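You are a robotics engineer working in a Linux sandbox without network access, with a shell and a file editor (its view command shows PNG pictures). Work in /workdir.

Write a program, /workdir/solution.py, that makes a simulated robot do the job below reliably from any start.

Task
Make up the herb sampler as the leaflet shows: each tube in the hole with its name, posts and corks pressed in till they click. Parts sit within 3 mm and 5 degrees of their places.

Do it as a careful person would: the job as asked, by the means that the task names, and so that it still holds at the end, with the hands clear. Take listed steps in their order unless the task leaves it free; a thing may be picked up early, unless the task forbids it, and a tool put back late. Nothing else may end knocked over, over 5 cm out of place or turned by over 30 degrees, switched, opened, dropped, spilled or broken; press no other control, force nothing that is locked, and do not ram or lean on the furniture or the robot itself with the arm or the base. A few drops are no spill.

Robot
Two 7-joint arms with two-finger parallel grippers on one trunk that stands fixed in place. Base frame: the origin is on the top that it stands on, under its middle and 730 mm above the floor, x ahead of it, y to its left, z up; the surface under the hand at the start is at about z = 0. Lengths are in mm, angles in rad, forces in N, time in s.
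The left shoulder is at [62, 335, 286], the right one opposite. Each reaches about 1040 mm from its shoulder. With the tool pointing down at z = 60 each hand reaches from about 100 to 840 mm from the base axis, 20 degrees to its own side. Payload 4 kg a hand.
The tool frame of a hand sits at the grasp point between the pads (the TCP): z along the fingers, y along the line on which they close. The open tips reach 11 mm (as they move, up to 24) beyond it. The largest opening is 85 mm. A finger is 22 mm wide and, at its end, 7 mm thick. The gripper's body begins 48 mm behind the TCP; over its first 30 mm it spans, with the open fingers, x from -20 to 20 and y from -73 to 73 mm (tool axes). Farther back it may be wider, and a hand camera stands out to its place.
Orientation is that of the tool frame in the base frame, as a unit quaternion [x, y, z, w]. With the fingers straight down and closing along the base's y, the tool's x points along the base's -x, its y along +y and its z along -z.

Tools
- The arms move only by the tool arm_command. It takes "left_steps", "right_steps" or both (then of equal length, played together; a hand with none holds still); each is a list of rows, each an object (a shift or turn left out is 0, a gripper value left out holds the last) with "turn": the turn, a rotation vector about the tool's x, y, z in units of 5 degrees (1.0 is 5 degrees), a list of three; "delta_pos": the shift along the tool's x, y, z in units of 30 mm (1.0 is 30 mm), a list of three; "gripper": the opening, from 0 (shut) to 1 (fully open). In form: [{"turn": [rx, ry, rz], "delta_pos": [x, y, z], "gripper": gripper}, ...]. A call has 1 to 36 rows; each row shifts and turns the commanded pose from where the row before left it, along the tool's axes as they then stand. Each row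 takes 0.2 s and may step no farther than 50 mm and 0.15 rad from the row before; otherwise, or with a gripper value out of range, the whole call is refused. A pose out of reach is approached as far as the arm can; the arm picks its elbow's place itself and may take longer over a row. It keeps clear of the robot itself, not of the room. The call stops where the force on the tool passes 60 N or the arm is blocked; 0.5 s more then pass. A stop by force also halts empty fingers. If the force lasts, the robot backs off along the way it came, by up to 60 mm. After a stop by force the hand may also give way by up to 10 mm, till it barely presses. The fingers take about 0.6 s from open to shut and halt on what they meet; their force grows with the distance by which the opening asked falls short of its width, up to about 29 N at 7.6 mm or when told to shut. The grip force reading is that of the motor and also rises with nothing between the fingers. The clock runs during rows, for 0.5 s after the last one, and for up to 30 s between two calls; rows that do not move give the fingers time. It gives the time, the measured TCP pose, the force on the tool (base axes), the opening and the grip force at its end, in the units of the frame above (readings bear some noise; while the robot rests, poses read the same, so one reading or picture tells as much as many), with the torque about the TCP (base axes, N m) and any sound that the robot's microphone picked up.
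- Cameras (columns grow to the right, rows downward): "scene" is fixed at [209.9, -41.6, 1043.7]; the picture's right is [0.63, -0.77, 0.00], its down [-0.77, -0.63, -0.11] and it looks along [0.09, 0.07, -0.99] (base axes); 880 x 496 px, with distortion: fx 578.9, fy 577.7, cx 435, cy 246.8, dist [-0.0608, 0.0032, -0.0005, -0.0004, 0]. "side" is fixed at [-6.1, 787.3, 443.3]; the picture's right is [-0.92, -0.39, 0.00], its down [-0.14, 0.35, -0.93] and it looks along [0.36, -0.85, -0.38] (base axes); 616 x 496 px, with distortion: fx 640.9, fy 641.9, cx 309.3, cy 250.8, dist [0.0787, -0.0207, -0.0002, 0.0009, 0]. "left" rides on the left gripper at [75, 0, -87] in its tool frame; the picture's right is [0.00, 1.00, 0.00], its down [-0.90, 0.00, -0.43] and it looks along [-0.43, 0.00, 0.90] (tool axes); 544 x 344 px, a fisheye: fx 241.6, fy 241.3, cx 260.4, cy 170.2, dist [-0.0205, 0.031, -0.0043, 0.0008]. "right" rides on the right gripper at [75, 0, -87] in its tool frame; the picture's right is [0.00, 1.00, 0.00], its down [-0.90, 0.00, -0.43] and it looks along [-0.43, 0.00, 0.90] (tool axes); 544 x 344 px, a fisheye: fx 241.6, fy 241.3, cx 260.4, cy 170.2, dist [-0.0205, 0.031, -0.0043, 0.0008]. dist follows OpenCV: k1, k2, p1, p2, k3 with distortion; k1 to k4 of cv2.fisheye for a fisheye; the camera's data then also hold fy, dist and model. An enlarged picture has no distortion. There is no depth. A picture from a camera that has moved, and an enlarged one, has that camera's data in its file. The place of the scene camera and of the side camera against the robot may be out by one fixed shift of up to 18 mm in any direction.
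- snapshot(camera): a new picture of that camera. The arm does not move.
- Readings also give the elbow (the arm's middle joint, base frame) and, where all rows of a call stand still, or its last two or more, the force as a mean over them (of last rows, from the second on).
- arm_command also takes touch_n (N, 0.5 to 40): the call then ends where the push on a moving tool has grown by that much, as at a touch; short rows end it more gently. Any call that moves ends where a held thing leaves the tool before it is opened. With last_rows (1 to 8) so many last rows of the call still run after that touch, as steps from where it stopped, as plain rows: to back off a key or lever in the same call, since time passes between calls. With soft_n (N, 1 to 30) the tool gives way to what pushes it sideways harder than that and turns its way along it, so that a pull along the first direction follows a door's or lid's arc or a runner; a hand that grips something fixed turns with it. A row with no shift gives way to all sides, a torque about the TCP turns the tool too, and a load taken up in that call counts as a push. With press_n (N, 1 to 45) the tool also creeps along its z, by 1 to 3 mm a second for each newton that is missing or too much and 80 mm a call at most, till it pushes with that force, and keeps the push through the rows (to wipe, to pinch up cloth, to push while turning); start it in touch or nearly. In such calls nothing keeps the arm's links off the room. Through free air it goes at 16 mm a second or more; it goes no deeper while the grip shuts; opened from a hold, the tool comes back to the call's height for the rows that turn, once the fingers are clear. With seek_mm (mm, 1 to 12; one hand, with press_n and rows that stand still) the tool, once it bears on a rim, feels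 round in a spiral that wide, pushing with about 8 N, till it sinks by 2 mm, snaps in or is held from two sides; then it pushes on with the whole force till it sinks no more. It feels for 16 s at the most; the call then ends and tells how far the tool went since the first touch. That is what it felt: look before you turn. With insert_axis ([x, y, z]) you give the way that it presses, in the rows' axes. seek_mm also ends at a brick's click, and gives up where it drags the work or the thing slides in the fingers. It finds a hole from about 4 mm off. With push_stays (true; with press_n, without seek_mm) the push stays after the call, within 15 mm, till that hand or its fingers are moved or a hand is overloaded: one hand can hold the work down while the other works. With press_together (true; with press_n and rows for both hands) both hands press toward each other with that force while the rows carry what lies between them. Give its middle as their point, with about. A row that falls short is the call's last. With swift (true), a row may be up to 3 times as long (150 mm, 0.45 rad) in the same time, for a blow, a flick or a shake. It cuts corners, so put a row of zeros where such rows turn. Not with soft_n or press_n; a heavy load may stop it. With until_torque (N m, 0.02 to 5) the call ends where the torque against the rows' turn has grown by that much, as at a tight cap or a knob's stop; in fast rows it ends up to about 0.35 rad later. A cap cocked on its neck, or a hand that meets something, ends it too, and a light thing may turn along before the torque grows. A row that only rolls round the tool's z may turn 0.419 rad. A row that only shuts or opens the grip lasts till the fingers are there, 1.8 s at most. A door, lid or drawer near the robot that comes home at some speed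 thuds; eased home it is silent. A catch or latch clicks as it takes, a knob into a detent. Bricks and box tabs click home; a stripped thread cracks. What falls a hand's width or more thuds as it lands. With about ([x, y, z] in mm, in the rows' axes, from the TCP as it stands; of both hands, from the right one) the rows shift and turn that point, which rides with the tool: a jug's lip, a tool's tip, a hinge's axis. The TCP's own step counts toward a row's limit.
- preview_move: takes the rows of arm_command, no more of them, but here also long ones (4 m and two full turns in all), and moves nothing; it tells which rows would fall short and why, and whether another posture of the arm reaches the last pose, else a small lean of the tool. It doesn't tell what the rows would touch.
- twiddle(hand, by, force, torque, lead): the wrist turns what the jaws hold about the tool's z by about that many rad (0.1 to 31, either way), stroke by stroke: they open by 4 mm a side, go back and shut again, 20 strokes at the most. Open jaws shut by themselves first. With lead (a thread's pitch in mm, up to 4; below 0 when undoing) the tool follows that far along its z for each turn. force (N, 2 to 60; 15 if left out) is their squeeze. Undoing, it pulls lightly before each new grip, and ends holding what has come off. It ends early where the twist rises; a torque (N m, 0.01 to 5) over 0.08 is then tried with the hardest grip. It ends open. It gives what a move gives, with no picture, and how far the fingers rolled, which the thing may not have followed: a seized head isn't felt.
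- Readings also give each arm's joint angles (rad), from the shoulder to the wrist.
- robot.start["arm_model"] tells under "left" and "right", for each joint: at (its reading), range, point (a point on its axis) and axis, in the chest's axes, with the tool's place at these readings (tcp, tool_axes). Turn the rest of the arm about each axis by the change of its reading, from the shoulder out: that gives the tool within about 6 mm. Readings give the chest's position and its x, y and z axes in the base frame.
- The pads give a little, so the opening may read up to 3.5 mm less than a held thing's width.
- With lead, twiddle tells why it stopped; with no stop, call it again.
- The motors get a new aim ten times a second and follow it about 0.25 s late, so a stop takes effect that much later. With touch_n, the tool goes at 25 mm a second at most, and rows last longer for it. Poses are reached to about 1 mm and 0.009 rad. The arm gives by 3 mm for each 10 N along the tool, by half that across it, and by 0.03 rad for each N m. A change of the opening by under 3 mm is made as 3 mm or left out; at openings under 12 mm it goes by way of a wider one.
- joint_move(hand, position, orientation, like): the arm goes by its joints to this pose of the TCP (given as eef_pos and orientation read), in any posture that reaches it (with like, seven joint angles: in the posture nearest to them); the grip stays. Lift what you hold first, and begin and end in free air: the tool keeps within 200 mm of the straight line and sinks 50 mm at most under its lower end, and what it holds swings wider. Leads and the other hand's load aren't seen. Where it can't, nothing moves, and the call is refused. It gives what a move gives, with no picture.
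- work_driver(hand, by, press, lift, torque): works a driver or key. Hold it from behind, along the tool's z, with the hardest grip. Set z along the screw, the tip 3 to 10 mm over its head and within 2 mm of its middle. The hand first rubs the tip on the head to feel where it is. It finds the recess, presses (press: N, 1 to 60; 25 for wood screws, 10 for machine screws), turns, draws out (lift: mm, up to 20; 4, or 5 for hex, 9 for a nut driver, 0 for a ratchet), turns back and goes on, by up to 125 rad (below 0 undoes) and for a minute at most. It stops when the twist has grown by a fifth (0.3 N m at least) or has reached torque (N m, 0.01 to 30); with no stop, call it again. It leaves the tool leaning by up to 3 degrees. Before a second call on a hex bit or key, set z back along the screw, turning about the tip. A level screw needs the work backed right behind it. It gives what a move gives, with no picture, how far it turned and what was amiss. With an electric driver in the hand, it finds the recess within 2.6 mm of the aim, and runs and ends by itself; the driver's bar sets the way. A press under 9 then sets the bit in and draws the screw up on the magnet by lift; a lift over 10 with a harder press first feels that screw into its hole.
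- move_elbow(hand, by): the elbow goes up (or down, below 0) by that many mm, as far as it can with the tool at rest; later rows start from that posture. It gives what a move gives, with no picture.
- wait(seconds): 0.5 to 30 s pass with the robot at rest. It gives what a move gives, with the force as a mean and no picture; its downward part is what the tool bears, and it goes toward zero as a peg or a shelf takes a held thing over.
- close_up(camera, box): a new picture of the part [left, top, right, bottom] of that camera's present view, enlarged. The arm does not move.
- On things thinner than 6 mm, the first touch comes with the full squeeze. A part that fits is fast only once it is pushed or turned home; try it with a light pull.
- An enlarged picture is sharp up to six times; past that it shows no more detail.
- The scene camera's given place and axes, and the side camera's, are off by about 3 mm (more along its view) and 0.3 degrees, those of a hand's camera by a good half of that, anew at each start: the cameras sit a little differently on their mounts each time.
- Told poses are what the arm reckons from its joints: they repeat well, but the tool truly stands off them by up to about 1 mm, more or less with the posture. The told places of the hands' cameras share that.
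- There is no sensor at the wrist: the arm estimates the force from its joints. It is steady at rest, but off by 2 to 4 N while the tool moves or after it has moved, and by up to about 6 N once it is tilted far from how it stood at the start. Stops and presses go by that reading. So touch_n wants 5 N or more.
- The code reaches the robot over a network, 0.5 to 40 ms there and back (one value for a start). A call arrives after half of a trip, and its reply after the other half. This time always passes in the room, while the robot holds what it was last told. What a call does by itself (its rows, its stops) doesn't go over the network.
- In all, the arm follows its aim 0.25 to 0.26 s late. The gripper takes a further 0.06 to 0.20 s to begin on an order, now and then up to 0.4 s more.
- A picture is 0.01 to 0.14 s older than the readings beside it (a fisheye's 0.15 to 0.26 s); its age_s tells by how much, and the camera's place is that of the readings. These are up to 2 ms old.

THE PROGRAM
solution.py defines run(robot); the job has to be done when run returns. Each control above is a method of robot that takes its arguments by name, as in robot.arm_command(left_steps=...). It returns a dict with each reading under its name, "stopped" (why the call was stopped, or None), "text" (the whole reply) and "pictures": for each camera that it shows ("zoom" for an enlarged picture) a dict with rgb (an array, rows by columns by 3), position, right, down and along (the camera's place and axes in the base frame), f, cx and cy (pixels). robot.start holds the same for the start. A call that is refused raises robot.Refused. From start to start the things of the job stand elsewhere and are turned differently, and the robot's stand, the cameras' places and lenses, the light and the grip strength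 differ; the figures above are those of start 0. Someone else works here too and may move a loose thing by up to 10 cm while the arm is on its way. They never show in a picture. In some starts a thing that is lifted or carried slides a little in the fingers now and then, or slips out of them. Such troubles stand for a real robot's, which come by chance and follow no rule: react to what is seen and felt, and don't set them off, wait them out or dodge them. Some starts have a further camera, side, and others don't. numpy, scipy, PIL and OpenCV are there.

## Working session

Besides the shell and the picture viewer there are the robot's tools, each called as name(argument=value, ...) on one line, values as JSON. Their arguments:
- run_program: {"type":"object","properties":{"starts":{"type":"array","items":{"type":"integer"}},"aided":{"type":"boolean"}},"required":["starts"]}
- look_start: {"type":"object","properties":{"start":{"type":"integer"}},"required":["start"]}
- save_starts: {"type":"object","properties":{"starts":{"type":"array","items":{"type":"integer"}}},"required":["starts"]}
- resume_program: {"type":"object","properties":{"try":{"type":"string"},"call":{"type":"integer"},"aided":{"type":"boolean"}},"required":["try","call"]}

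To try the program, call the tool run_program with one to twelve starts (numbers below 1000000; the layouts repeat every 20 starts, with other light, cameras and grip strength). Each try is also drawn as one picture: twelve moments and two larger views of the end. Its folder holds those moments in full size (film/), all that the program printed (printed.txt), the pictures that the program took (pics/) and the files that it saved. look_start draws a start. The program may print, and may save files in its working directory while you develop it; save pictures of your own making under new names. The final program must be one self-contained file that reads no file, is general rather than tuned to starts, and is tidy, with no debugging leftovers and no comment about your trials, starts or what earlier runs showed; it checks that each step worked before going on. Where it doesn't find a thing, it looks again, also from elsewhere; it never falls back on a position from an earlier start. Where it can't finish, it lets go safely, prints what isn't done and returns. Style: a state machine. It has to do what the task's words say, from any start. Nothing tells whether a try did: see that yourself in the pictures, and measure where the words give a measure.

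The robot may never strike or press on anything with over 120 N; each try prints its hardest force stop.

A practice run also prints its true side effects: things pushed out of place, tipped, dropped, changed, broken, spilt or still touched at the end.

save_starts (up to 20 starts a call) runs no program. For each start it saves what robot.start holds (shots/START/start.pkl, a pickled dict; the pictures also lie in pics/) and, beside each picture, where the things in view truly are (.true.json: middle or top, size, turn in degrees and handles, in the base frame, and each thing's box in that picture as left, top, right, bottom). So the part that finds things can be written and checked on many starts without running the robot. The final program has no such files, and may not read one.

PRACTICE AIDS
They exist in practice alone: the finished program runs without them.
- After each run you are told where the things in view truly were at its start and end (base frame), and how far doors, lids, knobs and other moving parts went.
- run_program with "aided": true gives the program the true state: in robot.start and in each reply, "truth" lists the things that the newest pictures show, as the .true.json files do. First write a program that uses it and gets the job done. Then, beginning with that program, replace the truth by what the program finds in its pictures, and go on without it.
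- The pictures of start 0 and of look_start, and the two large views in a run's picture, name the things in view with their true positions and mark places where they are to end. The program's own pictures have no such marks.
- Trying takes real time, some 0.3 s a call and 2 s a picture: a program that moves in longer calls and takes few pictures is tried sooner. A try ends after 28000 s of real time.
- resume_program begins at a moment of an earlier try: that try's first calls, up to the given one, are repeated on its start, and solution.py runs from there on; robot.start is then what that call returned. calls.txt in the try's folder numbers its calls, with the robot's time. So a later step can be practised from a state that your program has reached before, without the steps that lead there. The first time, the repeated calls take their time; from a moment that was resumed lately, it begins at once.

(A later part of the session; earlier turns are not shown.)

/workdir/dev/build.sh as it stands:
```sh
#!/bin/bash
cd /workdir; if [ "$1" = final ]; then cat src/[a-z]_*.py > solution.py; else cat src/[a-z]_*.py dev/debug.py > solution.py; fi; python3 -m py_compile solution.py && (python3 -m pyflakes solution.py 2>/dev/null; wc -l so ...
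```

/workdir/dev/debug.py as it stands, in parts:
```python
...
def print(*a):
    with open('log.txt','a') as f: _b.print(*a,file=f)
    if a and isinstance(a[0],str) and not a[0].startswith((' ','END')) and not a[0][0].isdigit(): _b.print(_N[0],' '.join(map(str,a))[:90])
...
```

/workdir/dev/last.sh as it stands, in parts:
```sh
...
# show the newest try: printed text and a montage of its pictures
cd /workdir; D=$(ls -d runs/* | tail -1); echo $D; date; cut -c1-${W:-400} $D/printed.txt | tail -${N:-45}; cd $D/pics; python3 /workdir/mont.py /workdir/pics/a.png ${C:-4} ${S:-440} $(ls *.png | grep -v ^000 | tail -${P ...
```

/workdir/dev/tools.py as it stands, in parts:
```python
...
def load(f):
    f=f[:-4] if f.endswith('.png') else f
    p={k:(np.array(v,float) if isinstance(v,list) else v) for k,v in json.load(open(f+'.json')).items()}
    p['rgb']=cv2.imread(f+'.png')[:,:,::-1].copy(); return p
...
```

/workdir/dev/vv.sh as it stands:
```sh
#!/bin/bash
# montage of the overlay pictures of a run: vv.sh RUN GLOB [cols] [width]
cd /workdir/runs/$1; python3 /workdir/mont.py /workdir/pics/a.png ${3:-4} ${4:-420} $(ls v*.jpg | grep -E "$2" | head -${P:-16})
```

```bash
cd /workdir/runs/043_start565; ls pics | grep png | sort -n | awk -F_ '$1>250 && $1<480' | tr '\n' ' '; cat /workdir/mont.py
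```

```text
254_zoom.png 264_zoom.png 280_zoom.png 292_zoom.png 306_zoom.png 308_zoom.png 327_zoom.png 333_zoom.png 345_zoom.png 347_zoom.png 358_zoom.png 360_zoom.png 370_zoom.png 372_zoom.png 385_zoom.png 387_zoom.png 401_zoom.png 412_zoom.png 424_zoom.png 426_zoom.png 437_zoom.png 443_scene.png 444_zoom.png 445_zoom.png 446_zoom.png 447_zoom.png 448_zoom.png 449_zoom.png 450_zoom.png 451_zoom.png 452_zoom.png 453_zoom.png 454_zoom.png 455_zoom.png 456_zoom.png 457_zoom.png 462_zoom.png 467_scene.png 468_zoom.png 469_zoom.png 470_zoom.png 471_zoom.png 472_zoom.png 473_zoom.png 474_zoom.png 475_zoom.png 476_zoom.png 477_zoom.png 478_zoom.png 479_zoom.png import sys,cv2,numpy as np
def mont(files,out,cols=2,w=None):
    ims=[cv2.imread(f) if isinstance(f,str) else f for f in files]
    if w: ims=[cv2.resize(i,(w,int(i.shape[0]*w/i.shape[1])),interpolation=cv2.INTER_AREA if i.shape[1]>w else cv2.INTER_CUBIC) for i in ims]
    H=max(i.shape[0] for i in ims);W=max(i.shape[1] for i in ims)
    rows=(len(ims)+cols-1)//cols
    M=np.zeros((rows*H,cols*W,3),np.uint8)
    for k,i in enumerate(ims): M[k//cols*H:k//cols*H+i.shape[0],k%cols*W:k%cols*W+i.shape[1]]=i
    cv2.imwrite(out,M)
if __name__=='__main__':
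    mont(sys.argv[4:],sys.argv[1],int(sys.argv[2]),int(sys.argv[3]) or None)
```

```bash
cd /workdir/runs/043_start565/pics; python /workdir/mont.py /workdir/pics/a.png 4 380 292_zoom.png 306_zoom.png 308_zoom.png 327_zoom.png 333_zoom.png 345_zoom.png 347_zoom.png 358_zoom.png 360_zoom.png 370_zoom.png 372_zoom.png 385_zoom.png 387_zoom.png 401_zoom.png 412_zoom.png 424_zoom.png 426_zoom.png 437_zoom.png; for n in 292 306 308 327 333 345 347 358 360 370 372 385 387 401 412 424 426 437; do python -c "
import json;d=json.load(open('${n}_zoom.json'));print($n,[round(v) for v in d['position']],[round(v,2) for v in d['along']])"; done
```

```text
292 [489, 200, 86] [-0.47, 0.82, -0.33]
306 [292, -65, 262] [-0.28, -0.16, -0.95]
308 [292, -65, 261] [-0.28, -0.16, -0.95]
327 [425, 39, 289] [-0.65, 0.01, -0.76]
333 [412, 5, 182] [-0.05, 0.42, -0.9]
345 [344, -35, 231] [0.0, 0.43, -0.9]
347 [344, -35, 231] [0.0, 0.43, -0.9]
358 [344, -35, 231] [0.0, 0.43, -0.9]
360 [344, -35, 231] [0.0, 0.43, -0.9]
370 [345, -31, 232] [0.0, 0.4, -0.92]
372 [345, -31, 232] [0.0, 0.4, -0.92]
385 [346, 106, 235] [-0.0, -0.36, -0.93]
387 [346, 106, 235] [-0.0, -0.36, -0.93]
401 [423, 26, 166] [-0.05, 0.37, -0.93]
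412 [424, 18, 181] [-0.05, 0.43, -0.9]
424 [343, -36, 231] [0.01, 0.43, -0.9]
426 [343, -36, 231] [0.01, 0.43, -0.9]
437 [424, 38, 289] [-0.65, 0.01, -0.76]
```

View /workdir/pics/a.png

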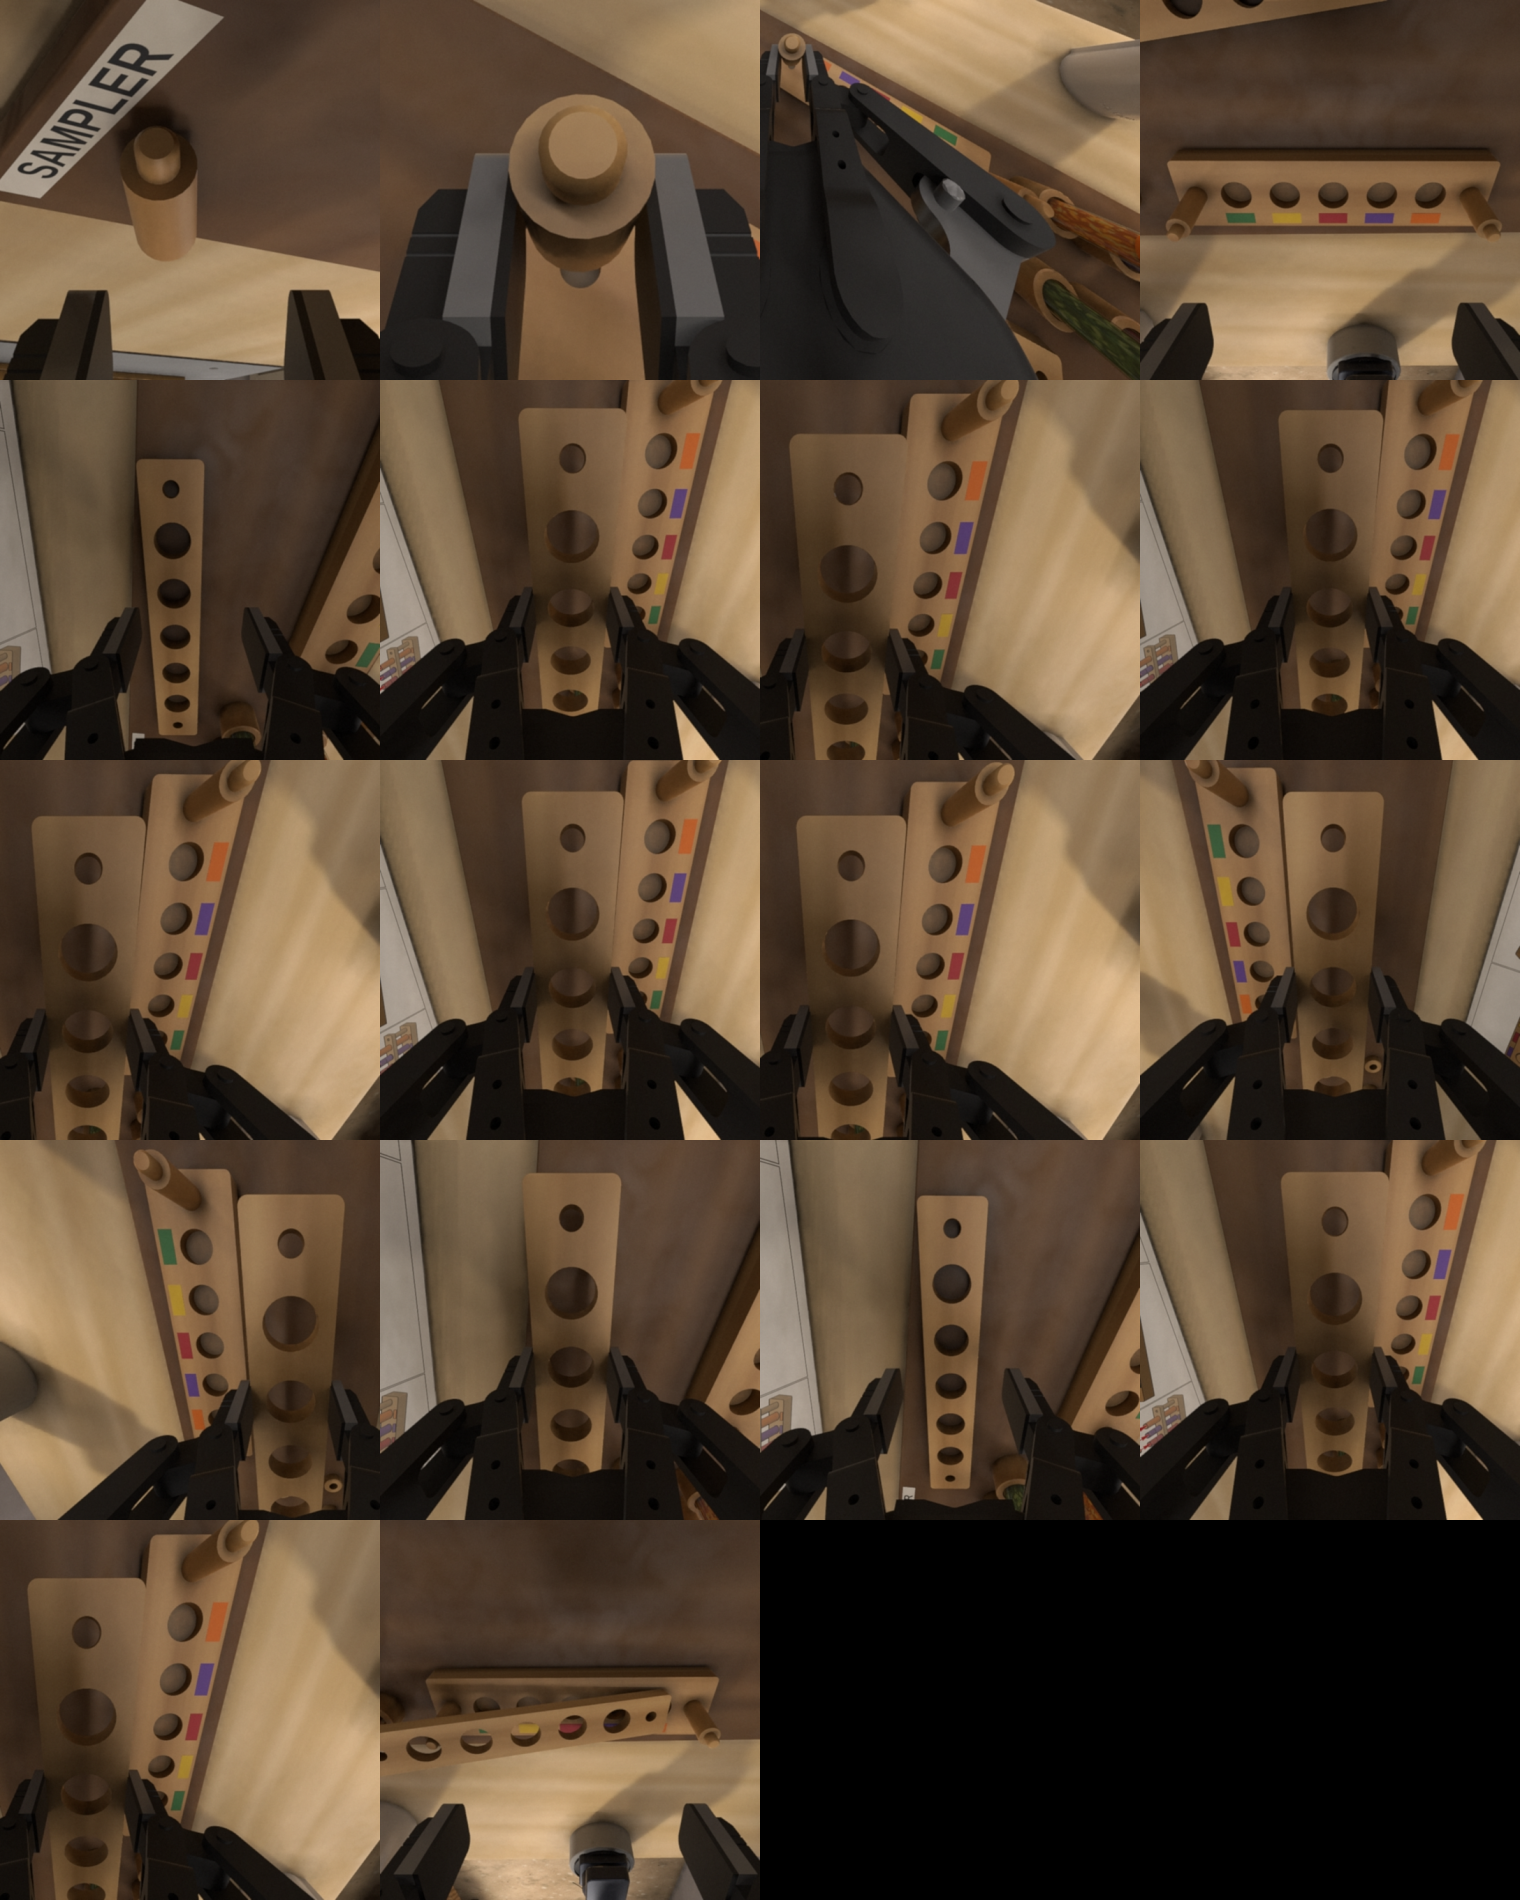

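```bash
cd /workdir/runs/043_start633/pics; ls | grep png | sort -n | awk -F_ '$1>70 && $1<520' | tr '\n' ' '
```

```text
071_right.png 073_zoom.png 082_zoom.png 097_zoom.png 114_zoom.png 129_zoom.png 131_zoom.png 153_zoom.png 169_scene.png 170_zoom.png 171_zoom.png 172_zoom.png 173_zoom.png 174_zoom.png 175_zoom.png 176_zoom.png 177_zoom.png 178_zoom.png 179_zoom.png 180_zoom.png 181_zoom.png 182_zoom.png 183_zoom.png 189_zoom.png 205_scene.png 206_zoom.png 207_zoom.png 208_zoom.png 209_zoom.png 210_zoom.png 211_zoom.png 212_zoom.png 213_zoom.png 214_zoom.png 215_zoom.png 216_zoom.png 217_zoom.png 218_zoom.png 219_zoom.png 225_zoom.png 227_zoom.png 232_zoom.png 238_zoom.png 242_zoom.png 248_zoom.png 252_zoom.png 259_zoom.png 263_zoom.png 267_zoom.png 273_zoom.png 276_scene.png 277_zoom.png 278_zoom.png 279_zoom.png 280_zoom.png 281_zoom.png 282_zoom.png 283_zoom.png 284_zoom.png 285_zoom.png 286_zoom.png 287_zoom.png 288_zoom.png 289_zoom.png 290_zoom.png 296_zoom.png 311_scene.png 312_zoom.png 313_zoom.png 314_zoom.png 315_zoom.png 316_zoom.png 317_zoom.png 318_zoom.png 319_zoom.png 320_zoom.png 321_zoom.png 322_zoom.png 323_zoom.png 324_zoom.png 325_zoom.png 330_zoom.png 344_scene.png 345_zoom.png 346_zoom.png 347_zoom.png 348_zoom.png 349_zoom.png 350_zoom.png 351_zoom.png 352_zoom.png 353_zoom.png 354_zoom.png 355_zoom.png 356_zoom.png 357_zoom.png 358_zoom.png 364_zoom.png 366_zoom.png 372_zoom.png 377_zoom.png 382_zoom.png 395_zoom.png 405_zoom.png 411_zoom.png 423_zoom.png 433_zoom.png 438_zoom.png 450_zoom.png 459_zoom.png 464_zoom.png 476_zoom.png 485_zoom.png 490_scene.png 491_zoom.png 492_zoom.png 493_zoom.png 494_zoom.png 495_zoom.png 496_zoom.png 497_zoom.png 498_zoom.png 499_zoom.png 500_zoom.png 501_zoom.png 502_zoom.png 503_zoom.png 504_zoom.png 510_zoom.png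 512_zoom.png 517_zoom.png 
```

```bash
cd /workdir; dev/build.sh
```

```text
2019 solution.py
```

run_program(starts=[565,612,633,521])

```text
start 565: the program ran to its end; ended at 822 s after 730 calls; force stops 0; side effects: none; picture: runs/044_start565/film.png
truly, at the start (base frame, mm): rack rail middle [402.0, 79.0, 16.0], turned -83.0 degrees; mint tube middle [330.0, 240.0, 68.0], turned -120.0 degrees; camomile tube middle [260.0, 360.0, 68.0], turned -105.0 degrees; hibiscus tube middle [330.0, 300.0, 68.0], turned -90.0 degrees; lavender tube middle [260.0, 300.0, 68.0], turned -75.0 degrees; marigold tube middle [260.0, 240.0, 68.0], turned -60.0 degrees; rack post middle [499.0, -194.0, 9.0], turned -50.0 degrees; rack post middle [391.0, -193.0, 19.0], turned 91.0 degrees; cork stopper middle [335.0, -343.0, 14.0], turned 160.0 degrees; cork stopper middle [255.0, -220.0, 23.0], turned -90.0 degrees; cork stopper middle [444.0, -210.0, 23.0], turned 65.0 degrees; cork stopper middle [333.0, -148.0, 23.0], turned -143.0 degrees; cork stopper middle [327.0, -261.0, 23.0], turned 46.0 degrees; herb sampler leaflet middle [625.0, 45.0, 133.0], turned -91.0 degrees; sampler board middle [330.0, 40.0, 19.0], turned -90.0 degrees; rack base middle [270.0, 40.0, 21.0], turned -90.0 degrees
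truly, at the end (base frame, mm): rack rail middle [270.0, 41.0, 86.0], turned -91.0 degrees; mint tube middle [270.0, 125.0, 78.0], turned -150.0 degrees; camomile tube middle [271.0, 83.0, 78.0], turned 149.0 degrees; hibiscus tube middle [269.0, 41.0, 78.0], turned -135.0 degrees; lavender tube middle [269.0, -1.0, 78.0], turned -150.0 degrees; marigold tube middle [269.0, -42.0, 78.0], turned 14.0 degrees; rack post middle [271.0, 159.0, 56.0], turned -88.0 degrees; rack post middle [269.0, -77.0, 56.0], turned 65.0 degrees; cork stopper middle [270.0, 125.0, 136.0], turned 52.0 degrees; cork stopper middle [271.0, 83.0, 136.0], turned 163.0 degrees; cork stopper middle [269.0, -42.0, 136.0], turned 124.0 degrees; cork stopper middle [269.0, 41.0, 136.0], turned 127.0 degrees; cork stopper middle [269.0, -1.0, 136.0], turned -29.0 degrees
285 grasp: the fingers met something on the way to the rail

start 612: the program ran to its end; ended at 845 s after 737 calls; force stops 0; side effects: none; picture: runs/044_start612/film.png
truly, at the start (base frame, mm): rack rail middle [390.0, -60.0, 16.0], turned -90.0 degrees; mint tube middle [330.0, 140.0, 68.0], turned -120.0 degrees; camomile tube middle [260.0, 260.0, 68.0], turned -105.0 degrees; hibiscus tube middle [330.0, 200.0, 68.0], turned -90.0 degrees; lavender tube middle [260.0, 200.0, 68.0], turned -75.0 degrees; marigold tube middle [260.0, 140.0, 68.0], turned -60.0 degrees; rack post middle [372.0, -224.0, 19.0], turned -171.0 degrees; rack post middle [250.0, -350.0, 19.0], turned 159.0 degrees; cork stopper middle [500.0, -395.0, 13.0], turned -89.0 degrees; cork stopper middle [277.0, -225.0, 23.0], turned -165.0 degrees; cork stopper middle [392.0, -415.0, 23.0], turned 10.0 degrees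; cork stopper middle [320.0, -260.0, 23.0], turned -90.0 degrees; cork stopper middle [335.0, -347.0, 23.0], turned 94.0 degrees; herb sampler leaflet middle [602.0, -119.0, 133.0], turned -92.0 degrees; sampler board middle [330.0, -60.0, 19.0], turned -90.0 degrees; rack base middle [270.0, -60.0, 21.0], turned -90.0 degrees
truly, at the end (base frame, mm): rack rail middle [271.0, -60.0, 86.0], turned -90.0 degrees; mint tube middle [271.0, 24.0, 78.0], turned -167.0 degrees; camomile tube middle [271.0, -18.0, 78.0], turned -15.0 degrees; hibiscus tube middle [271.0, -60.0, 78.0], turned 30.0 degrees; lavender tube middle [270.0, -102.0, 78.0], turned 31.0 degrees; marigold tube middle [270.0, -144.0, 78.0], turned 45.0 degrees; rack post middle [270.0, -178.0, 56.0], turned -43.0 degrees; rack post middle [270.0, 58.0, 56.0], turned 18.0 degrees; cork stopper middle [271.0, -18.0, 136.0], turned -103.0 degrees; cork stopper middle [271.0, 24.0, 136.0], turned 178.0 degrees; cork stopper middle [270.0, -102.0, 136.0], turned 71.0 degrees; cork stopper middle [271.0, -60.0, 136.0], turned -45.0 degrees; cork stopper middle [270.0, -144.0, 136.0], turned 168.0 degrees
103 approach: the post is not where it was

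start 633: the program ran to its end; ended at 1061 s after 965 calls; force stops 0; side effects: none; picture: runs/044_start633/film.png
truly, at the start (base frame, mm): rack rail middle [407.0, 188.0, 16.0], turned -98.0 degrees; mint tube middle [330.0, 290.0, 68.0], turned -120.0 degrees; camomile tube middle [260.0, 410.0, 68.0], turned -105.0 degrees; hibiscus tube middle [330.0, 350.0, 68.0], turned -90.0 degrees; lavender tube middle [260.0, 350.0, 68.0], turned -75.0 degrees; marigold tube middle [260.0, 290.0, 68.0], turned -60.0 degrees; rack post middle [386.0, -132.0, 19.0], turned -136.0 degrees; rack post middle [267.0, -323.0, 9.0], turned 89.0 degrees; cork stopper middle [325.0, -164.0, 23.0], turned 95.0 degrees; cork stopper middle [446.0, -221.0, 23.0], turned -40.0 degrees; cork stopper middle [336.0, -288.0, 14.0], turned 180.0 degrees; cork stopper middle [335.0, -50.0, 23.0], turned 2.0 degrees; cork stopper middle [302.0, -116.0, 23.0], turned 168.0 degrees; herb sampler leaflet middle [576.0, 36.0, 133.0], turned -94.0 degrees; sampler board middle [330.0, 90.0, 19.0], turned -90.0 degrees; rack base middle [270.0, 90.0, 21.0], turned -90.0 degrees
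truly, at the end (base frame, mm): rack rail middle [270.0, 91.0, 86.0], turned -90.0 degrees; mint tube middle [269.0, 175.0, 78.0], turned -150.0 degrees; camomile tube middle [269.0, 133.0, 78.0], turned 150.0 degrees; hibiscus tube middle [269.0, 91.0, 78.0], turned -120.0 degrees; lavender tube middle [270.0, 49.0, 78.0], turned -164.0 degrees; marigold tube middle [270.0, 7.0, 78.0], turned -60.0 degrees; rack post middle [269.0, 209.0, 56.0], turned 30.0 degrees; rack post middle [270.0, -27.0, 56.0], turned -11.0 degrees; cork stopper middle [269.0, 133.0, 136.0], turned -9.0 degrees; cork stopper middle [269.0, 91.0, 136.0], turned -69.0 degrees; cork stopper middle [269.0, 175.0, 136.0], turned -71.0 degrees; cork stopper middle [270.0, 7.0, 136.0], turned -104.0 degrees; cork stopper middle [270.0, 49.0, 136.0], turned 48.0 degrees
139 grasp: the fingers did not get hold of the post
172 grasp: the fingers did not get hold of the post
340 choose: there is no way to grasp a post

start 521: the program ran to its end; ended at 670 s after 618 calls; force stops 0; side effects: none; picture: runs/044_start521/film.png
truly, at the start (base frame, mm): rack rail middle [390.0, -10.0, 16.0], turned -90.0 degrees; mint tube middle [330.0, 190.0, 68.0], turned -120.0 degrees; camomile tube middle [260.0, 310.0, 68.0], turned -105.0 degrees; hibiscus tube middle [330.0, 250.0, 68.0], turned -90.0 degrees; lavender tube middle [260.0, 250.0, 68.0], turned -75.0 degrees; marigold tube middle [260.0, 190.0, 68.0], turned -60.0 degrees; rack post middle [438.0, -151.0, 19.0], turned 106.0 degrees; rack post middle [315.0, -296.0, 19.0], turned 116.0 degrees; cork stopper middle [370.0, -237.0, 23.0], turned 92.0 degrees; cork stopper middle [362.0, -328.0, 23.0], turned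 -114.0 degrees; cork stopper middle [433.0, -286.0, 23.0], turned 21.0 degrees; cork stopper middle [320.0, -210.0, 23.0], turned -90.0 degrees; cork stopper middle [461.0, -345.0, 13.0], turned 89.0 degrees; herb sampler leaflet middle [615.0, 34.0, 133.0], turned -92.0 degrees; sampler board middle [330.0, -10.0, 19.0], turned -90.0 degrees; rack base middle [270.0, -10.0, 21.0], turned -90.0 degrees
truly, at the end (base frame, mm): rack rail middle [270.0, -9.0, 86.0], turned -90.0 degrees; mint tube middle [270.0, 75.0, 78.0], turned -150.0 degrees; camomile tube middle [270.0, 33.0, 78.0], turned 165.0 degrees; hibiscus tube middle [270.0, -9.0, 78.0], turned -179.0 degrees; lavender tube middle [270.0, -52.0, 78.0], turned 1.0 degrees; marigold tube middle [270.0, -93.0, 78.0], turned 28.0 degrees; rack post middle [270.0, -127.0, 56.0], turned -3.0 degrees; rack post middle [270.0, 109.0, 56.0], turned -49.0 degrees; cork stopper middle [270.0, -9.0, 136.0], turned 121.0 degrees; cork stopper middle [270.0, -52.0, 136.0], turned -68.0 degrees; cork stopper middle [270.0, -93.0, 136.0], turned 96.0 degrees; cork stopper middle [270.0, 75.0, 136.0], turned -179.0 degrees; cork stopper middle [270.0, 33.0, 136.0], turned -2.0 degrees
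158 approach: the left arm did not get to [ 373. -270.   85.]
```

```bash
cd /workdir/runs/044_start633; awk '/^[0-9]+ t/{n=$1} n>=55 && n<=420' log.txt | grep -v -E "^    (tube|rail|cork) " | cut -c1-150 | head -150
```

```text
64 t58 c10 CHOOSE
    plan 22.3 right [ 266.5 -322.3   28.3] (-181,-30) open 32 post [ 264.4 -322.3    8.8] tilt 90.0 az 179 sc 0.66 herb None
64 t58 c12 APPROACH
    seen post [ 266. -323.    9.] tilt 90.0 az 179 sc 0.75 moved [ 1.5 -0.8  0.2] 
    plan 22.1 right [ 268.1 -323.1   28.5] (-181,-30) open 32 post [ 266. -323.    9.] tilt 90.0 az 179 sc 0.66 herb None
71 t67 c14 GRASP
       F [1.1, -0.5, 0.2]
    feel 10N from [15.43 -0.62 27.41] to [0.73 0.28 0.11] 
78 t75 c14 CARRY
    placing 6.5 seat None [399.1  -7.8  38.6] (-60,-30)
    load w18.0 [-0.2  -0.16  0.25] [-0.1 -0.2 -0.2] sc 0.68 
84 t82 c15 SET_DOWN
       F [-0.9, -0.2, 0.7]
    feel 7N from [-0.38 -0.31 12.1 ] to [1.22 0.19 0.5 ] 
88 t88 c15 CHOOSE
    plan 2.8 right [408.5 -24.1  37.9] (-60,38) open 32 post [400.5 -10.2  19. ] tilt 90.0 az -60 sc 0.68 herb None
88 t88 c16 APPROACH
    seen post [399.8 -10.   18.1] tilt 90.0 az -60 sc 0.74 moved [-0.7  0.3 -0.9] 
    plan 2.6 right [407.7 -23.8  36.9] (-60,38) open 32 post [399.8 -10.   18.1] tilt 90.0 az -60 sc 0.68 herb None
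98 t98 c16 GRASP
       F [1.7, -0.1, -2.7]
    feel 10N from [  9.06 -17.27  24.48] to [0.16 0.23 0.38] 
105 t104 c16 CARRY
    placing 2.1 seat 1 [282.9 -41.7  71.8] (-225,-52)
    load w17.6 [ 0.61  0.31 -0.75] [ 0.1  0.4 -0.2] sc 0.67 
113 t115 c16 INSERT
    rack [ 0.37 -0.11  0.  ] 0.09 deg sc 0.90
       F [0.8, 1.1, -0.4]
    feel 10N from [ 0.32  1.07 22.18] to [-0.08 -0.43  9.28] TOUCH
121 t124 c17 CHOOSE
121 t124 c17 PRESS
       heard: snap
       F [0.2, -1.6, 0.7]
    feel 24N from [ 0.25 -0.19 21.55] to [ 0.95 -0.09 13.55] TOUCH
127 t133 c17 CHOOSE
    plan 26.7 right [ 389.3 -137.4   44.7] (-47,0) open 32 post [ 385.1 -133.1   18.8] tilt 90.0 az -47 sc 0.68 herb None
127 t133 c18 APPROACH
    seen post [ 385.4 -132.6   18.7] tilt 90.0 az -46 sc 0.82 moved [ 0.3  0.5 -0.1] 
    plan 26.6 right [ 389.6 -136.9   44.6] (-46,0) open 32 post [ 385.4 -132.6   18.7] tilt 90.0 az -46 sc 0.68 herb None
132 t140 c20 GRASP
       F [0.5, -1.4, -1.1]
    feel 10N from [-0.18  0.41 31.91] to [ 0.02 -0.09 -0.39] 
      STOP stopped in row 1 (right hand): the held thing left the tool; the commanded pose is now the measured one
grasp: the fingers did not get hold of the post
139 t149 c20 RECOVER
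141 t151 c20 SURVEY
    post [ 384.7 -133.    18.8] tilt 90.0 az -46 sc 0.52 
159 t156 c27 CALIBRATE
    fix [array([ 1.09, -0.64, -0.07]), array([ 0.07,  1.28, -0.79])] base [270.5  89.6  21. ] tilt 0.0 az -90 sc 0.86 board [330.6  89.9   5. ] tilt 0
159 t156 c27 CHOOSE
    plan 26.7 right [ 388.8 -137.3   44.8] (-46,0) open 32 post [ 384.7 -133.    18.8] tilt 90.0 az -46 sc 0.52 herb None
159 t156 c29 APPROACH
    seen post [ 385.5 -132.6   18.5] tilt 90.0 az -46 sc 0.81 moved [ 0.8  0.4 -0.3] 
    plan 26.7 right [ 389.7 -136.9   44.4] (-46,0) open 32 post [ 385.5 -132.6   18.5] tilt 90.0 az -46 sc 0.52 herb None
164 t170 c31 GRASP
       F [1.6, -0.2, -0.5]
    feel 10N from [-0.47 -0.12 31.68] to [ 0.43  0.88 -0.22] 
grasp: the fingers did not get hold of the post
172 t180 c31 RECOVER
174 t182 c31 SURVEY
192 t186 c37 CALIBRATE
    fix [array([ 1.09, -0.64, -0.07]), array([ 0.07,  1.28, -0.79])] base [270.4  89.6  21. ] tilt 0.0 az -90 sc 0.86 board [330.6  89.9   5. ] tilt 0
192 t186 c37 CHOOSE
192 t186 c37 INSPECT
    seat 0 post None
199 t201 c37 CHOOSE
199 t201 c37 SEARCH
    post [ 389.1 -128.7   18.7] tilt 90.0 az -46 sc 0.46 
204 t206 c39 CHOOSE
    plan 8.0 right [ 405.7 -146.    37.5] (-46,38) open 25 post [ 389.1 -128.7   18.7] tilt 90.0 az -46 sc 0.46 herb None
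204 t206 c40 APPROACH
    seen post [ 388.7 -128.4   17.5] tilt 90.0 az -46 sc 0.65 moved [-0.4  0.3 -1.2] 
    plan None
210 t218 c41 CHOOSE
    plan None
    plan 7.8 right [339.  -51.8  45.3] (-15,15) open 42 cork [334.5 -50.6  22.9] tilt 0.0 az 0 sc 0.70 herb None
210 t218 c42 APPROACH
    seen cork [335.  -50.1  22.9] tilt 0.0 az 0 sc 0.74 moved [ 0.4  0.5 -0. ] 
    plan 7.7 right [339.4 -51.2  45.3] (-15,15) open 42 cork [335.  -50.1  22.9] tilt 0.0 az 0 sc 0.70 herb None
216 t224 c43 GRASP
       F [2.1, 0.7, -0.1]
    feel 10N from [ 8.08 -1.85 30.61] to [0.48 0.65 0.31] 
222 t232 c43 CARRY
    placing 0.6 seat None [404.7 -42.7  45.7] (-30,15)
    load w27.7 [ 0.13  0.03 -0.55] [ 0. -0.  0.] sc 0.67 
227 t234 c43 SET_DOWN
       F [3.1, 0.8, -0.6]
    feel 7N from [-0.54  0.7  12.14] to [0.56 0.7  0.14] 
231 t240 c43 CHOOSE
231 t240 c43 INSPECT
238 t249 c43 CHOOSE
    plan None
    plan 7.9 right [ 304.9 -114.1   45.3] (-150,-15) open 42 cork [ 300.9 -116.4   22.8] tilt 0.0 az 0 sc 0.72 herb None
238 t249 c44 APPROACH
    seen cork [ 302.1 -116.3   22.7] tilt 0.0 az 0 sc 0.69 moved [ 1.2  0.1 -0.1] 
    plan 7.8 right [ 304.4 -112.3   45.1] (-120,-15) open 42 cork [ 302.1 -116.3   22.7] tilt 0.0 az 0 sc 0.72 herb None
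244 t256 c45 GRASP
       F [1.0, 0.9, -1.6]
    feel 10N from [ 4.77  7.14 31.57] to [-0.43  0.14 -0.43] 
250 t264 c45 CARRY
    placing 0.6 seat None [355.    9.8  45. ] (-180,-15)
    load w28.1 [0.01 0.17 0.3 ] [ 0.1 -0.1 -0. ] sc 0.63 
256 t270 c45 SET_DOWN
       F [0.5, -0.3, 0.1]
    feel 7N from [-0.41  0.67 12.81] to [-0.11 -0.43  0.21] 
260 t275 c45 CHOOSE
260 t275 c45 INSPECT
265 t279 c45 CHOOSE
    plan None
    plan 8.0 right [ 328.1 -163.2   45.3] (-165,-15) open 42 cork [ 323.7 -164.3   22.9] tilt 0.0 az 0 sc 0.73 herb None
265 t279 c46 APPROACH
    seen cork [ 325.  -164.    22.7] tilt 0.0 az 0 sc 0.68 moved [ 1.3  0.4 -0.1] 
    plan 7.8 right [ 329.  -161.7   45.2] (-150,-15) open 42 cork [ 325.  -164.    22.7] tilt 0.0 az 0 sc 0.73 herb None
270 t285 c47 GRASP
       F [1.9, 0.1, -0.3]
    feel 10N from [ 7.01  3.88 30.63] to [-0.19  0.08 -0.47] 
276 t292 c47 CARRY
    placing 0.6 seat None [ 272.6 -106.2   45. ] (-120,-15)
    load w28.1 [-0.02  0.18  0.23] [ 0.  -0.1 -0. ] sc 0.64 
281 t295 c47 SET_DOWN
       F [1.4, -0.4, -1.0]
    feel 7N from [ 0.3  -0.34 12.22] to [0.2  0.06 0.22] 
285 t300 c47 CHOOSE
285 t300 c47 INSPECT
290 t305 c47 CHOOSE
    plan None
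    plan 8.1 right [404.4 -37.9  45.4] (-150,-15) open 42 cork [400.4 -40.2  23. ] tilt 0.0 az 0 sc 0.67 herb None
290 t305 c48 APPROACH
    seen cork [401.1 -39.9  22.9] tilt 0.0 az 0 sc 0.70 moved [ 0.7  0.3 -0.1] 
    plan 7.9 right [405.1 -37.6  45.3] (-150,-15) open 42 cork [401.1 -39.9  22.9] tilt 0.0 az 0 sc 0.67 herb None
295 t310 c49 GRASP
       F [0.3, 0.3, -1.3]
    feel 10N from [ 7.92  4.35 31.72] to [-1.08 -0.85 -0.88] 
301 t317 c49 CARRY
    placing 0.8 seat None [ 323.  -158.5   44.5] (-150,-15)
    load w28.1 [-0.    0.44  0.35] [ 0.  -0.2 -0. ] sc 0.66 
306 t321 c50 SET_DOWN
       F [0.1, -0.7, 0.1]
    feel 7N from [ 0.17 -1.2  12.51] to [0.07 0.2  0.61] 
310 t326 c50 CHOOSE
310 t326 c50 INSPECT
315 t331 c50 CHOOSE
    plan None
    plan 8.4 right [ 324.7 -158.9   45.4] (-165,-15) open 42 cork [ 320.2 -160.1   23. ] tilt 0.0 az 0 sc 0.66 herb None
315 t331 c51 APPROACH
    seen cork [ 320.1 -160.    22.9] tilt 0.0 az 0 sc 0.68 moved [-0.1  0.1 -0.1] 
    plan 8.2 right [ 324.1 -157.7   45.3] (-150,-15) open 42 cork [ 320.1 -160.    22.9] tilt 0.0 az 0 sc 0.66 herb None
320 t336 c52 GRASP
       F [-0.4, 0.1, -0.7]
    feel 10N from [ 6.78  4.03 30.97] to [0.18 0.23 0.07] 
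```

```bash
cd /workdir/runs/044_start633; ls v*.jpg | head -20 | tr '\n' ' '; awk '/^[0-9]+ t/{n=$1} n>=320 && n<=470' log.txt | grep -v -E "^    (tube|rail|cork) |^       F" | cut -c1-150 | head -70; P=4 /workdir/dev/vv.sh 044_start633 "v0(07|08|09|10|11|12)_seen" 3 420
```

```text
v001_stock.jpg v002_seen.jpg v003_load.jpg v004_seen.jpg v005_load.jpg v006_rack.jpg v007_seen.jpg v008_stock.jpg v009_seen.jpg v010_stock.jpg v011_seat.jpg v012_stock.jpg v013_seen.jpg v014_seen.jpg v015_load.jpg v016_seen.jpg v017_load.jpg v018_seen.jpg v019_load.jpg v020_seen.jpg 320 t336 c52 GRASP
    feel 10N from [ 6.78  4.03 30.97] to [0.18 0.23 0.07] 
326 t344 c52 CARRY
    placing 1.0 seat None [ 364.4 -217.7   45.5] (-150,-15)
    load w28.1 [-0.09  0.26 -0.02] [-0.  -0.2  0. ] sc 0.66 
331 t347 c52 SET_DOWN
    feel 7N from [-0.84  0.22 12.14] to [ 0.36 -0.48  0.24] 
335 t352 c52 CHOOSE
335 t352 c52 INSPECT
340 t356 c52 CHOOSE
    plan None
choose: there is no way to grasp a post
340 t356 c52 RECOVER
341 t358 c52 SURVEY
359 t363 c58 CALIBRATE
    fix [array([ 1.09, -0.64, -0.07]), array([ 0.07,  1.28, -0.79])] base [270.5  89.6  21. ] tilt 0.0 az -90 sc 0.86 board [330.6  89.9   5. ] tilt 0
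359 t363 c58 CHOOSE
359 t363 c58 INSPECT
    seat 0 post None
366 t377 c58 CHOOSE
366 t377 c58 SEARCH
409 t428 c75 CHOOSE
409 t428 c75 SURVEY
    post [ 388.7 -129.5   18.8] tilt 90.0 az -46 sc 0.68 
427 t433 c81 CALIBRATE
    fix [array([ 1.09, -0.64, -0.07]), array([ 0.07,  1.28, -0.79])] base [270.4  89.6  21. ] tilt 0.0 az -90 sc 0.86 board [330.6  89.9   5. ] tilt 0
427 t433 c81 CHOOSE
    plan 9.1 right [ 406.3 -148.    36.7] (-46,45) open 25 post [ 388.7 -129.5   18.8] tilt 90.0 az -46 sc 0.68 herb None
427 t433 c82 APPROACH
    seen post [ 389.2 -128.6   18.7] tilt 90.0 az -46 sc 0.71 moved [ 0.5  1.  -0.1] 
    plan 7.6 right [ 405.9 -145.8   37.5] (-46,38) open 25 post [ 389.2 -128.6   18.7] tilt 90.0 az -46 sc 0.68 herb None
433 t455 c82 GRASP
    feel 10N from [ 13.72 -14.09  25.28] to [-0.88 -0.09 -1.02] 
441 t463 c83 CARRY
    placing 2.4 seat 0 [275.7 190.3  79.4] (-255,-52)
    load w17.6 [ 0.29  0.3  -0.26] [ 0.3 -0.3 -0.4] sc 0.61 
450 t478 c83 INSERT
    rack [-1.18  0.15  0.  ] 0.21 deg sc 0.93
    feel 10N from [ 0.56  0.29 21.63] to [ 0.36 -0.11  7.43] TOUCH
458 t488 c83 CHOOSE
458 t488 c83 PRESS
    feel 24N from [ 0.26 -0.71 21.45] to [ 1.16  2.19 13.65] 
465 t500 c83 CHOOSE
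    plan 21.5 left [285.8 203.4  66.7] (-195,-45) open 32 post [269.6 207.7  56. ] tilt 180.0 az -90 sc 0.61 herb None
465 t500 c85 APPROACH
    seen post [271.  208.3  56.4] tilt 180.0 az -90 sc 0.62 moved [1.4 0.6 0.4] 
    plan 21.3 left [287.2 204.   67.1] (-195,-45) open 32 post [271.  208.3  56.4] tilt 180.0 az -90 sc 0.61 herb None
```

View /workdir/pics/a.png

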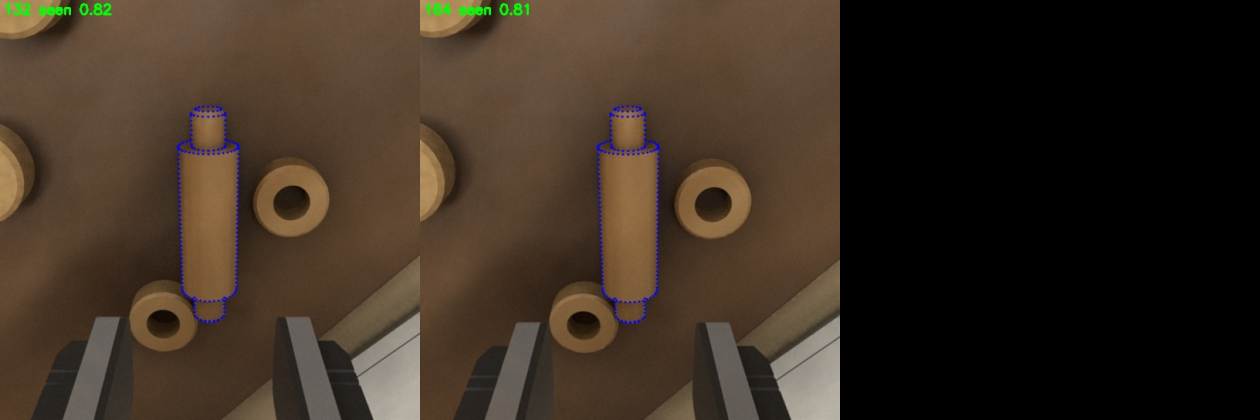

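```bash
cd /workdir/runs/044_start521; awk '/^[0-9]+ t/{n=$1} n>=95 && n<=200' log.txt | grep -v -E "^    (tube|rail|cork) |^       F" | cut -c1-220 | head -50; awk '$1>=135 && $1<=160 {printf "%s %s %s | %s %s %s | q %s %s %s %s | e %s %s %s | j %s %s %s %s %s %s %s\n",$1,$2,$3,$4,$5,$6,$7,$8,$9,$10,$11,$12,$13,$14,$15,$16,$17,$18,$19,$20}' arms.txt; sed -n 135,160p calls.txt | awk '{printf "%s:%s ",$1,$4}'; cd /workdir; grep -H "did not get to" runs/*/printed.txt | sed 's/runs\///; s/\/printed.txt//' | awk -F_ '$1>=30'
```

```text
96 t103 c14 CARRY
    placing 5.1 seat None [ 500.7 -464.3   26.9] (90,0)
    load w17.6 [-0.17 -0.35 -0.58] [ 0.  -0.1 -0. ] sc 0.62 
104 t112 c15 SET_DOWN
    feel 7N from [ 0.87 -0.08 11.86] to [0.07 0.42 0.36] 
108 t117 c15 CHOOSE
    plan 2.6 right [ 500.7 -444.2   27.9] (90,38) open 32 post [ 500.7 -460.2    9. ] tilt 90.0 az 90 sc 0.62 herb None
108 t117 c15 APPROACH
    seen post [ 500.7 -460.1    8.5] tilt 90.0 az 90 sc 0.74 moved [ 0.   0.1 -0.5] 
    plan 2.6 right [ 500.6 -444.1   27.4] (-270,38) open 32 post [ 500.7 -460.1    8.5] tilt 90.0 az 90 sc 0.62 herb None
117 t126 c16 GRASP
    feel 10N from [-0.1  20.52 25.24] to [-0.3  -0.58 -0.56] 
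126 t134 c16 CARRY
    placing 2.0 seat 1 [ 287.3 -133.    71.4] (-195,-52)
    load w17.6 [-0.61 -0.14 -0.03] [ 0.   0.1 -0.1] sc 0.71 
134 t143 c16 INSERT
    rack [-0.76  0.32  0.  ] 0.03 deg sc 0.83
    feel 10N from [ 0.46  0.97 21.28] to [ 0.16 -0.53  9.28] TOUCH
142 t152 c16 CHOOSE
142 t152 c16 PRESS
       heard: snap
    feel 24N from [ 0.16 -0.17 22.06] to [ 1.16  0.53 13.66] TOUCH
149 t161 c16 CHOOSE
    plan 17.5 left [ 339.6 -286.6   37.7] (26,38) open 32 post [ 318.1 -297.1   18.8] tilt 90.0 az -154 sc 0.79 herb None
149 t161 c18 APPROACH
      refused joint_move it found no way there; nothing moved
      refused joint_move it found no way there; nothing moved
       joint_move
      refused joint_move it found no way there; nothing moved
approach: the left arm did not get to [ 373. -270.   85.]
158 t169 c18 RECOVER
159 t170 c18 SURVEY
    post [ 318.1 -297.1   18.8] tilt 90.0 az -154 sc 0.66 
174 t170 c24 CALIBRATE
    fix [array([1.14, 0.16, 0.02]), array([-1.04, -0.72,  1.09])] base [270.  -10.5  20.9] tilt 0.0 az -90 sc 0.88 board [330.3 -10.4   5. ] tilt 0.0 az 90 sc 0.71
174 t170 c24 CHOOSE
    plan 19.6 right [ 316.4 -297.9   38.1] (-154,-15) open 32 post [ 318.1 -297.1   18.8] tilt 90.0 az -154 sc 0.66 herb None
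174 t170 c26 APPROACH
    seen post [ 314.9 -296.4   19.1] tilt 90.0 az -154 sc 0.83 moved [-3.2  0.7  0.3] 
    plan 19.4 right [ 313.2 -297.2   38.4] (-154,-15) open 32 post [ 314.9 -296.4   19.1] tilt 90.0 az -154 sc 0.66 herb None
179 t184 c28 GRASP
    feel 10N from [ 6.87  3.55 30.53] to [0.77 0.65 0.33] 
185 t191 c28 CARRY
    placing 4.7 seat None [ 370.9 -141.    38.6] (-60,-15)
    load w17.6 [-0.01  0.32  0.08] [ 0.  -1.   0.1] sc 0.75 
191 t197 c28 SET_DOWN
    feel 7N from [-0.15 -0.72 12.18] to [0.15 0.38 0.68] 
195 t203 c28 CHOOSE
    plan 3.3 right [ 378.4 -154.2   37.9] (-60,38) open 32 post [ 370.4 -140.3   19. ] tilt 90.0 az -60 sc 0.75 herb None
195 t203 c28 APPROACH
135 wait 0 | 379.6 459.3 300.7 | q 0.383 0.924 -0.003 -0.001 | e 102.0 349.9 703.9 | j -0.319 0.108 0.082 1.766 -0.012 1.274 -1.953
137 arm_command 2 | 379.6 459.2 300.7 | q 0.383 0.924 -0.003 -0.001 | e 102.0 349.9 703.9 | j -0.319 0.108 0.082 1.766 -0.012 1.274 -1.953
138 arm_command 1 | 379.6 459.2 300.7 | q 0.383 0.924 -0.003 -0.001 | e 102.0 349.9 703.9 | j -0.319 0.108 0.082 1.765 -0.012 1.274 -1.953
139 arm_command 1 | 379.6 459.2 300.7 | q 0.383 0.924 -0.003 -0.001 | e 102.0 349.9 703.9 | j -0.319 0.108 0.082 1.765 -0.012 1.274 -1.953
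140 arm_command 16 | 379.6 459.2 300.7 | q 0.383 0.924 -0.003 -0.001 | e 102.0 349.9 703.9 | j -0.319 0.108 0.082 1.765 -0.012 1.274 -1.953
141 arm_command 1 | 379.6 459.2 300.7 | q 0.383 0.924 -0.003 -0.001 | e 102.0 349.9 703.9 | j -0.319 0.108 0.082 1.765 -0.012 1.274 -1.953
142 arm_command 2 | 379.7 459.2 300.7 | q 0.383 0.924 -0.003 -0.001 | e 102.0 349.9 703.9 | j -0.319 0.108 0.082 1.765 -0.012 1.274 -1.953
144 move_elbow 0 | 379.6 459.2 300.7 | q 0.383 0.924 -0.003 -0.001 | e 102.0 349.9 703.9 | j -0.319 0.108 0.082 1.766 -0.012 1.274 -1.953
145 arm_command 1 | 379.6 459.2 300.7 | q 0.383 0.924 -0.003 -0.001 | e 102.0 349.9 703.9 | j -0.319 0.108 0.082 1.765 -0.012 1.274 -1.953
146 arm_command 9 | 379.6 459.3 300.6 | q 0.383 0.924 -0.003 -0.001 | e 102.0 349.9 703.9 | j -0.319 0.11 0.082 1.765 -0.012 1.274 -1.953
147 arm_command 1 | 379.6 459.2 300.7 | q 0.383 0.924 -0.003 -0.001 | e 102.0 349.9 703.9 | j -0.319 0.108 0.082 1.766 -0.012 1.274 -1.953
148 arm_command 16 | 379.6 459.2 300.7 | q 0.383 0.924 -0.003 -0.001 | e 102.0 349.9 703.9 | j -0.319 0.108 0.082 1.765 -0.012 1.274 -1.953
149 arm_command 1 | 379.6 459.3 300.7 | q 0.383 0.924 -0.003 -0.001 | e 102.0 349.9 703.9 | j -0.319 0.108 0.082 1.765 -0.012 1.274 -1.953
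151 arm_command 4 | 379.6 459.2 300.7 | q 0.383 0.924 -0.003 -0.001 | e 102.0 349.9 703.9 | j -0.318 0.108 0.082 1.765 -0.012 1.274 -1.953
152 arm_command 10 | 379.7 459.2 300.7 | q 0.383 0.924 -0.003 -0.001 | e 102.0 349.9 703.9 | j -0.318 0.108 0.082 1.765 -0.012 1.274 -1.953
153 arm_command 1 | 379.5 459.4 330.1 | q 0.383 0.924 -0.003 0.0 | e 95.0 347.1 705.0 | j -0.314 0.091 0.086 1.689 -0.01 1.367 -1.955
155 arm_command 1 | 379.8 459.2 330.0 | q 0.383 0.924 0.002 -0.001 | e 93.8 347.1 704.7 | j -0.311 0.087 0.082 1.693 -0.003 1.361 -1.962
157 joint_move 0 | 380.1 460.1 300.4 | q 0.383 0.924 0.002 -0.001 | e 102.0 349.0 704.0 | j -0.311 0.106 0.084 1.768 -0.005 1.267 -1.958
159 arm_command 1 | 380.1 460.0 300.1 | q 0.383 0.924 0.002 -0.001 | e 102.0 349.0 704.0 | j -0.311 0.106 0.084 1.77 -0.005 1.265 -1.96
135:wait 136:close_up 137:arm_command 138:arm_command 139:arm_command 140:arm_command 141:arm_command 142:arm_command 143:preview_move 144:move_elbow 145:arm_command 146:arm_command 147:arm_command 148:arm_command 149:arm_command 150:preview_move 151:arm_command 152:arm_command 153:arm_command 154:arm_command 155:joint_move 156:arm_command 157:snapshot 158:close_up 159:close_up 160:close_up 033_start201:67 approach: the left arm did not get to [ 371. -269.   85.]
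036_start301:154 approach: the left arm did not get to [ 370. -270.   85.]
036_start305:105 approach: the left arm did not get to [567.  -5.  69.]
036_start305:386 approach: the left arm did not get to [584. 138.  75.]
036_start305:419 approach: the right arm did not get to [584. 137.  75.]
037_start312:161 carry: the left arm did not get to [287.  54. 150.]
037_start312:214 carry: the left arm did not get to [280.  42. 150.]
038_start61:71 approach: the left arm did not get to [ 371. -270.   85.]
040_start401:approach: the left arm did not get to [ 371. -270.   85.]
040_start405:carry: the left arm did not get to [266. 142. 149.]
041_start412:carry: the left arm did not get to [287.  53. 149.]
041_start412:carry: the left arm did not get to [280.  43. 149.]
043_start521:approach: the left arm did not get to [ 373. -270.   85.]
043_start612:carry: the left arm did not get to [288.  53. 148.]
044_start521:158 approach: the left arm did not get to [ 373. -270.   85.]
```

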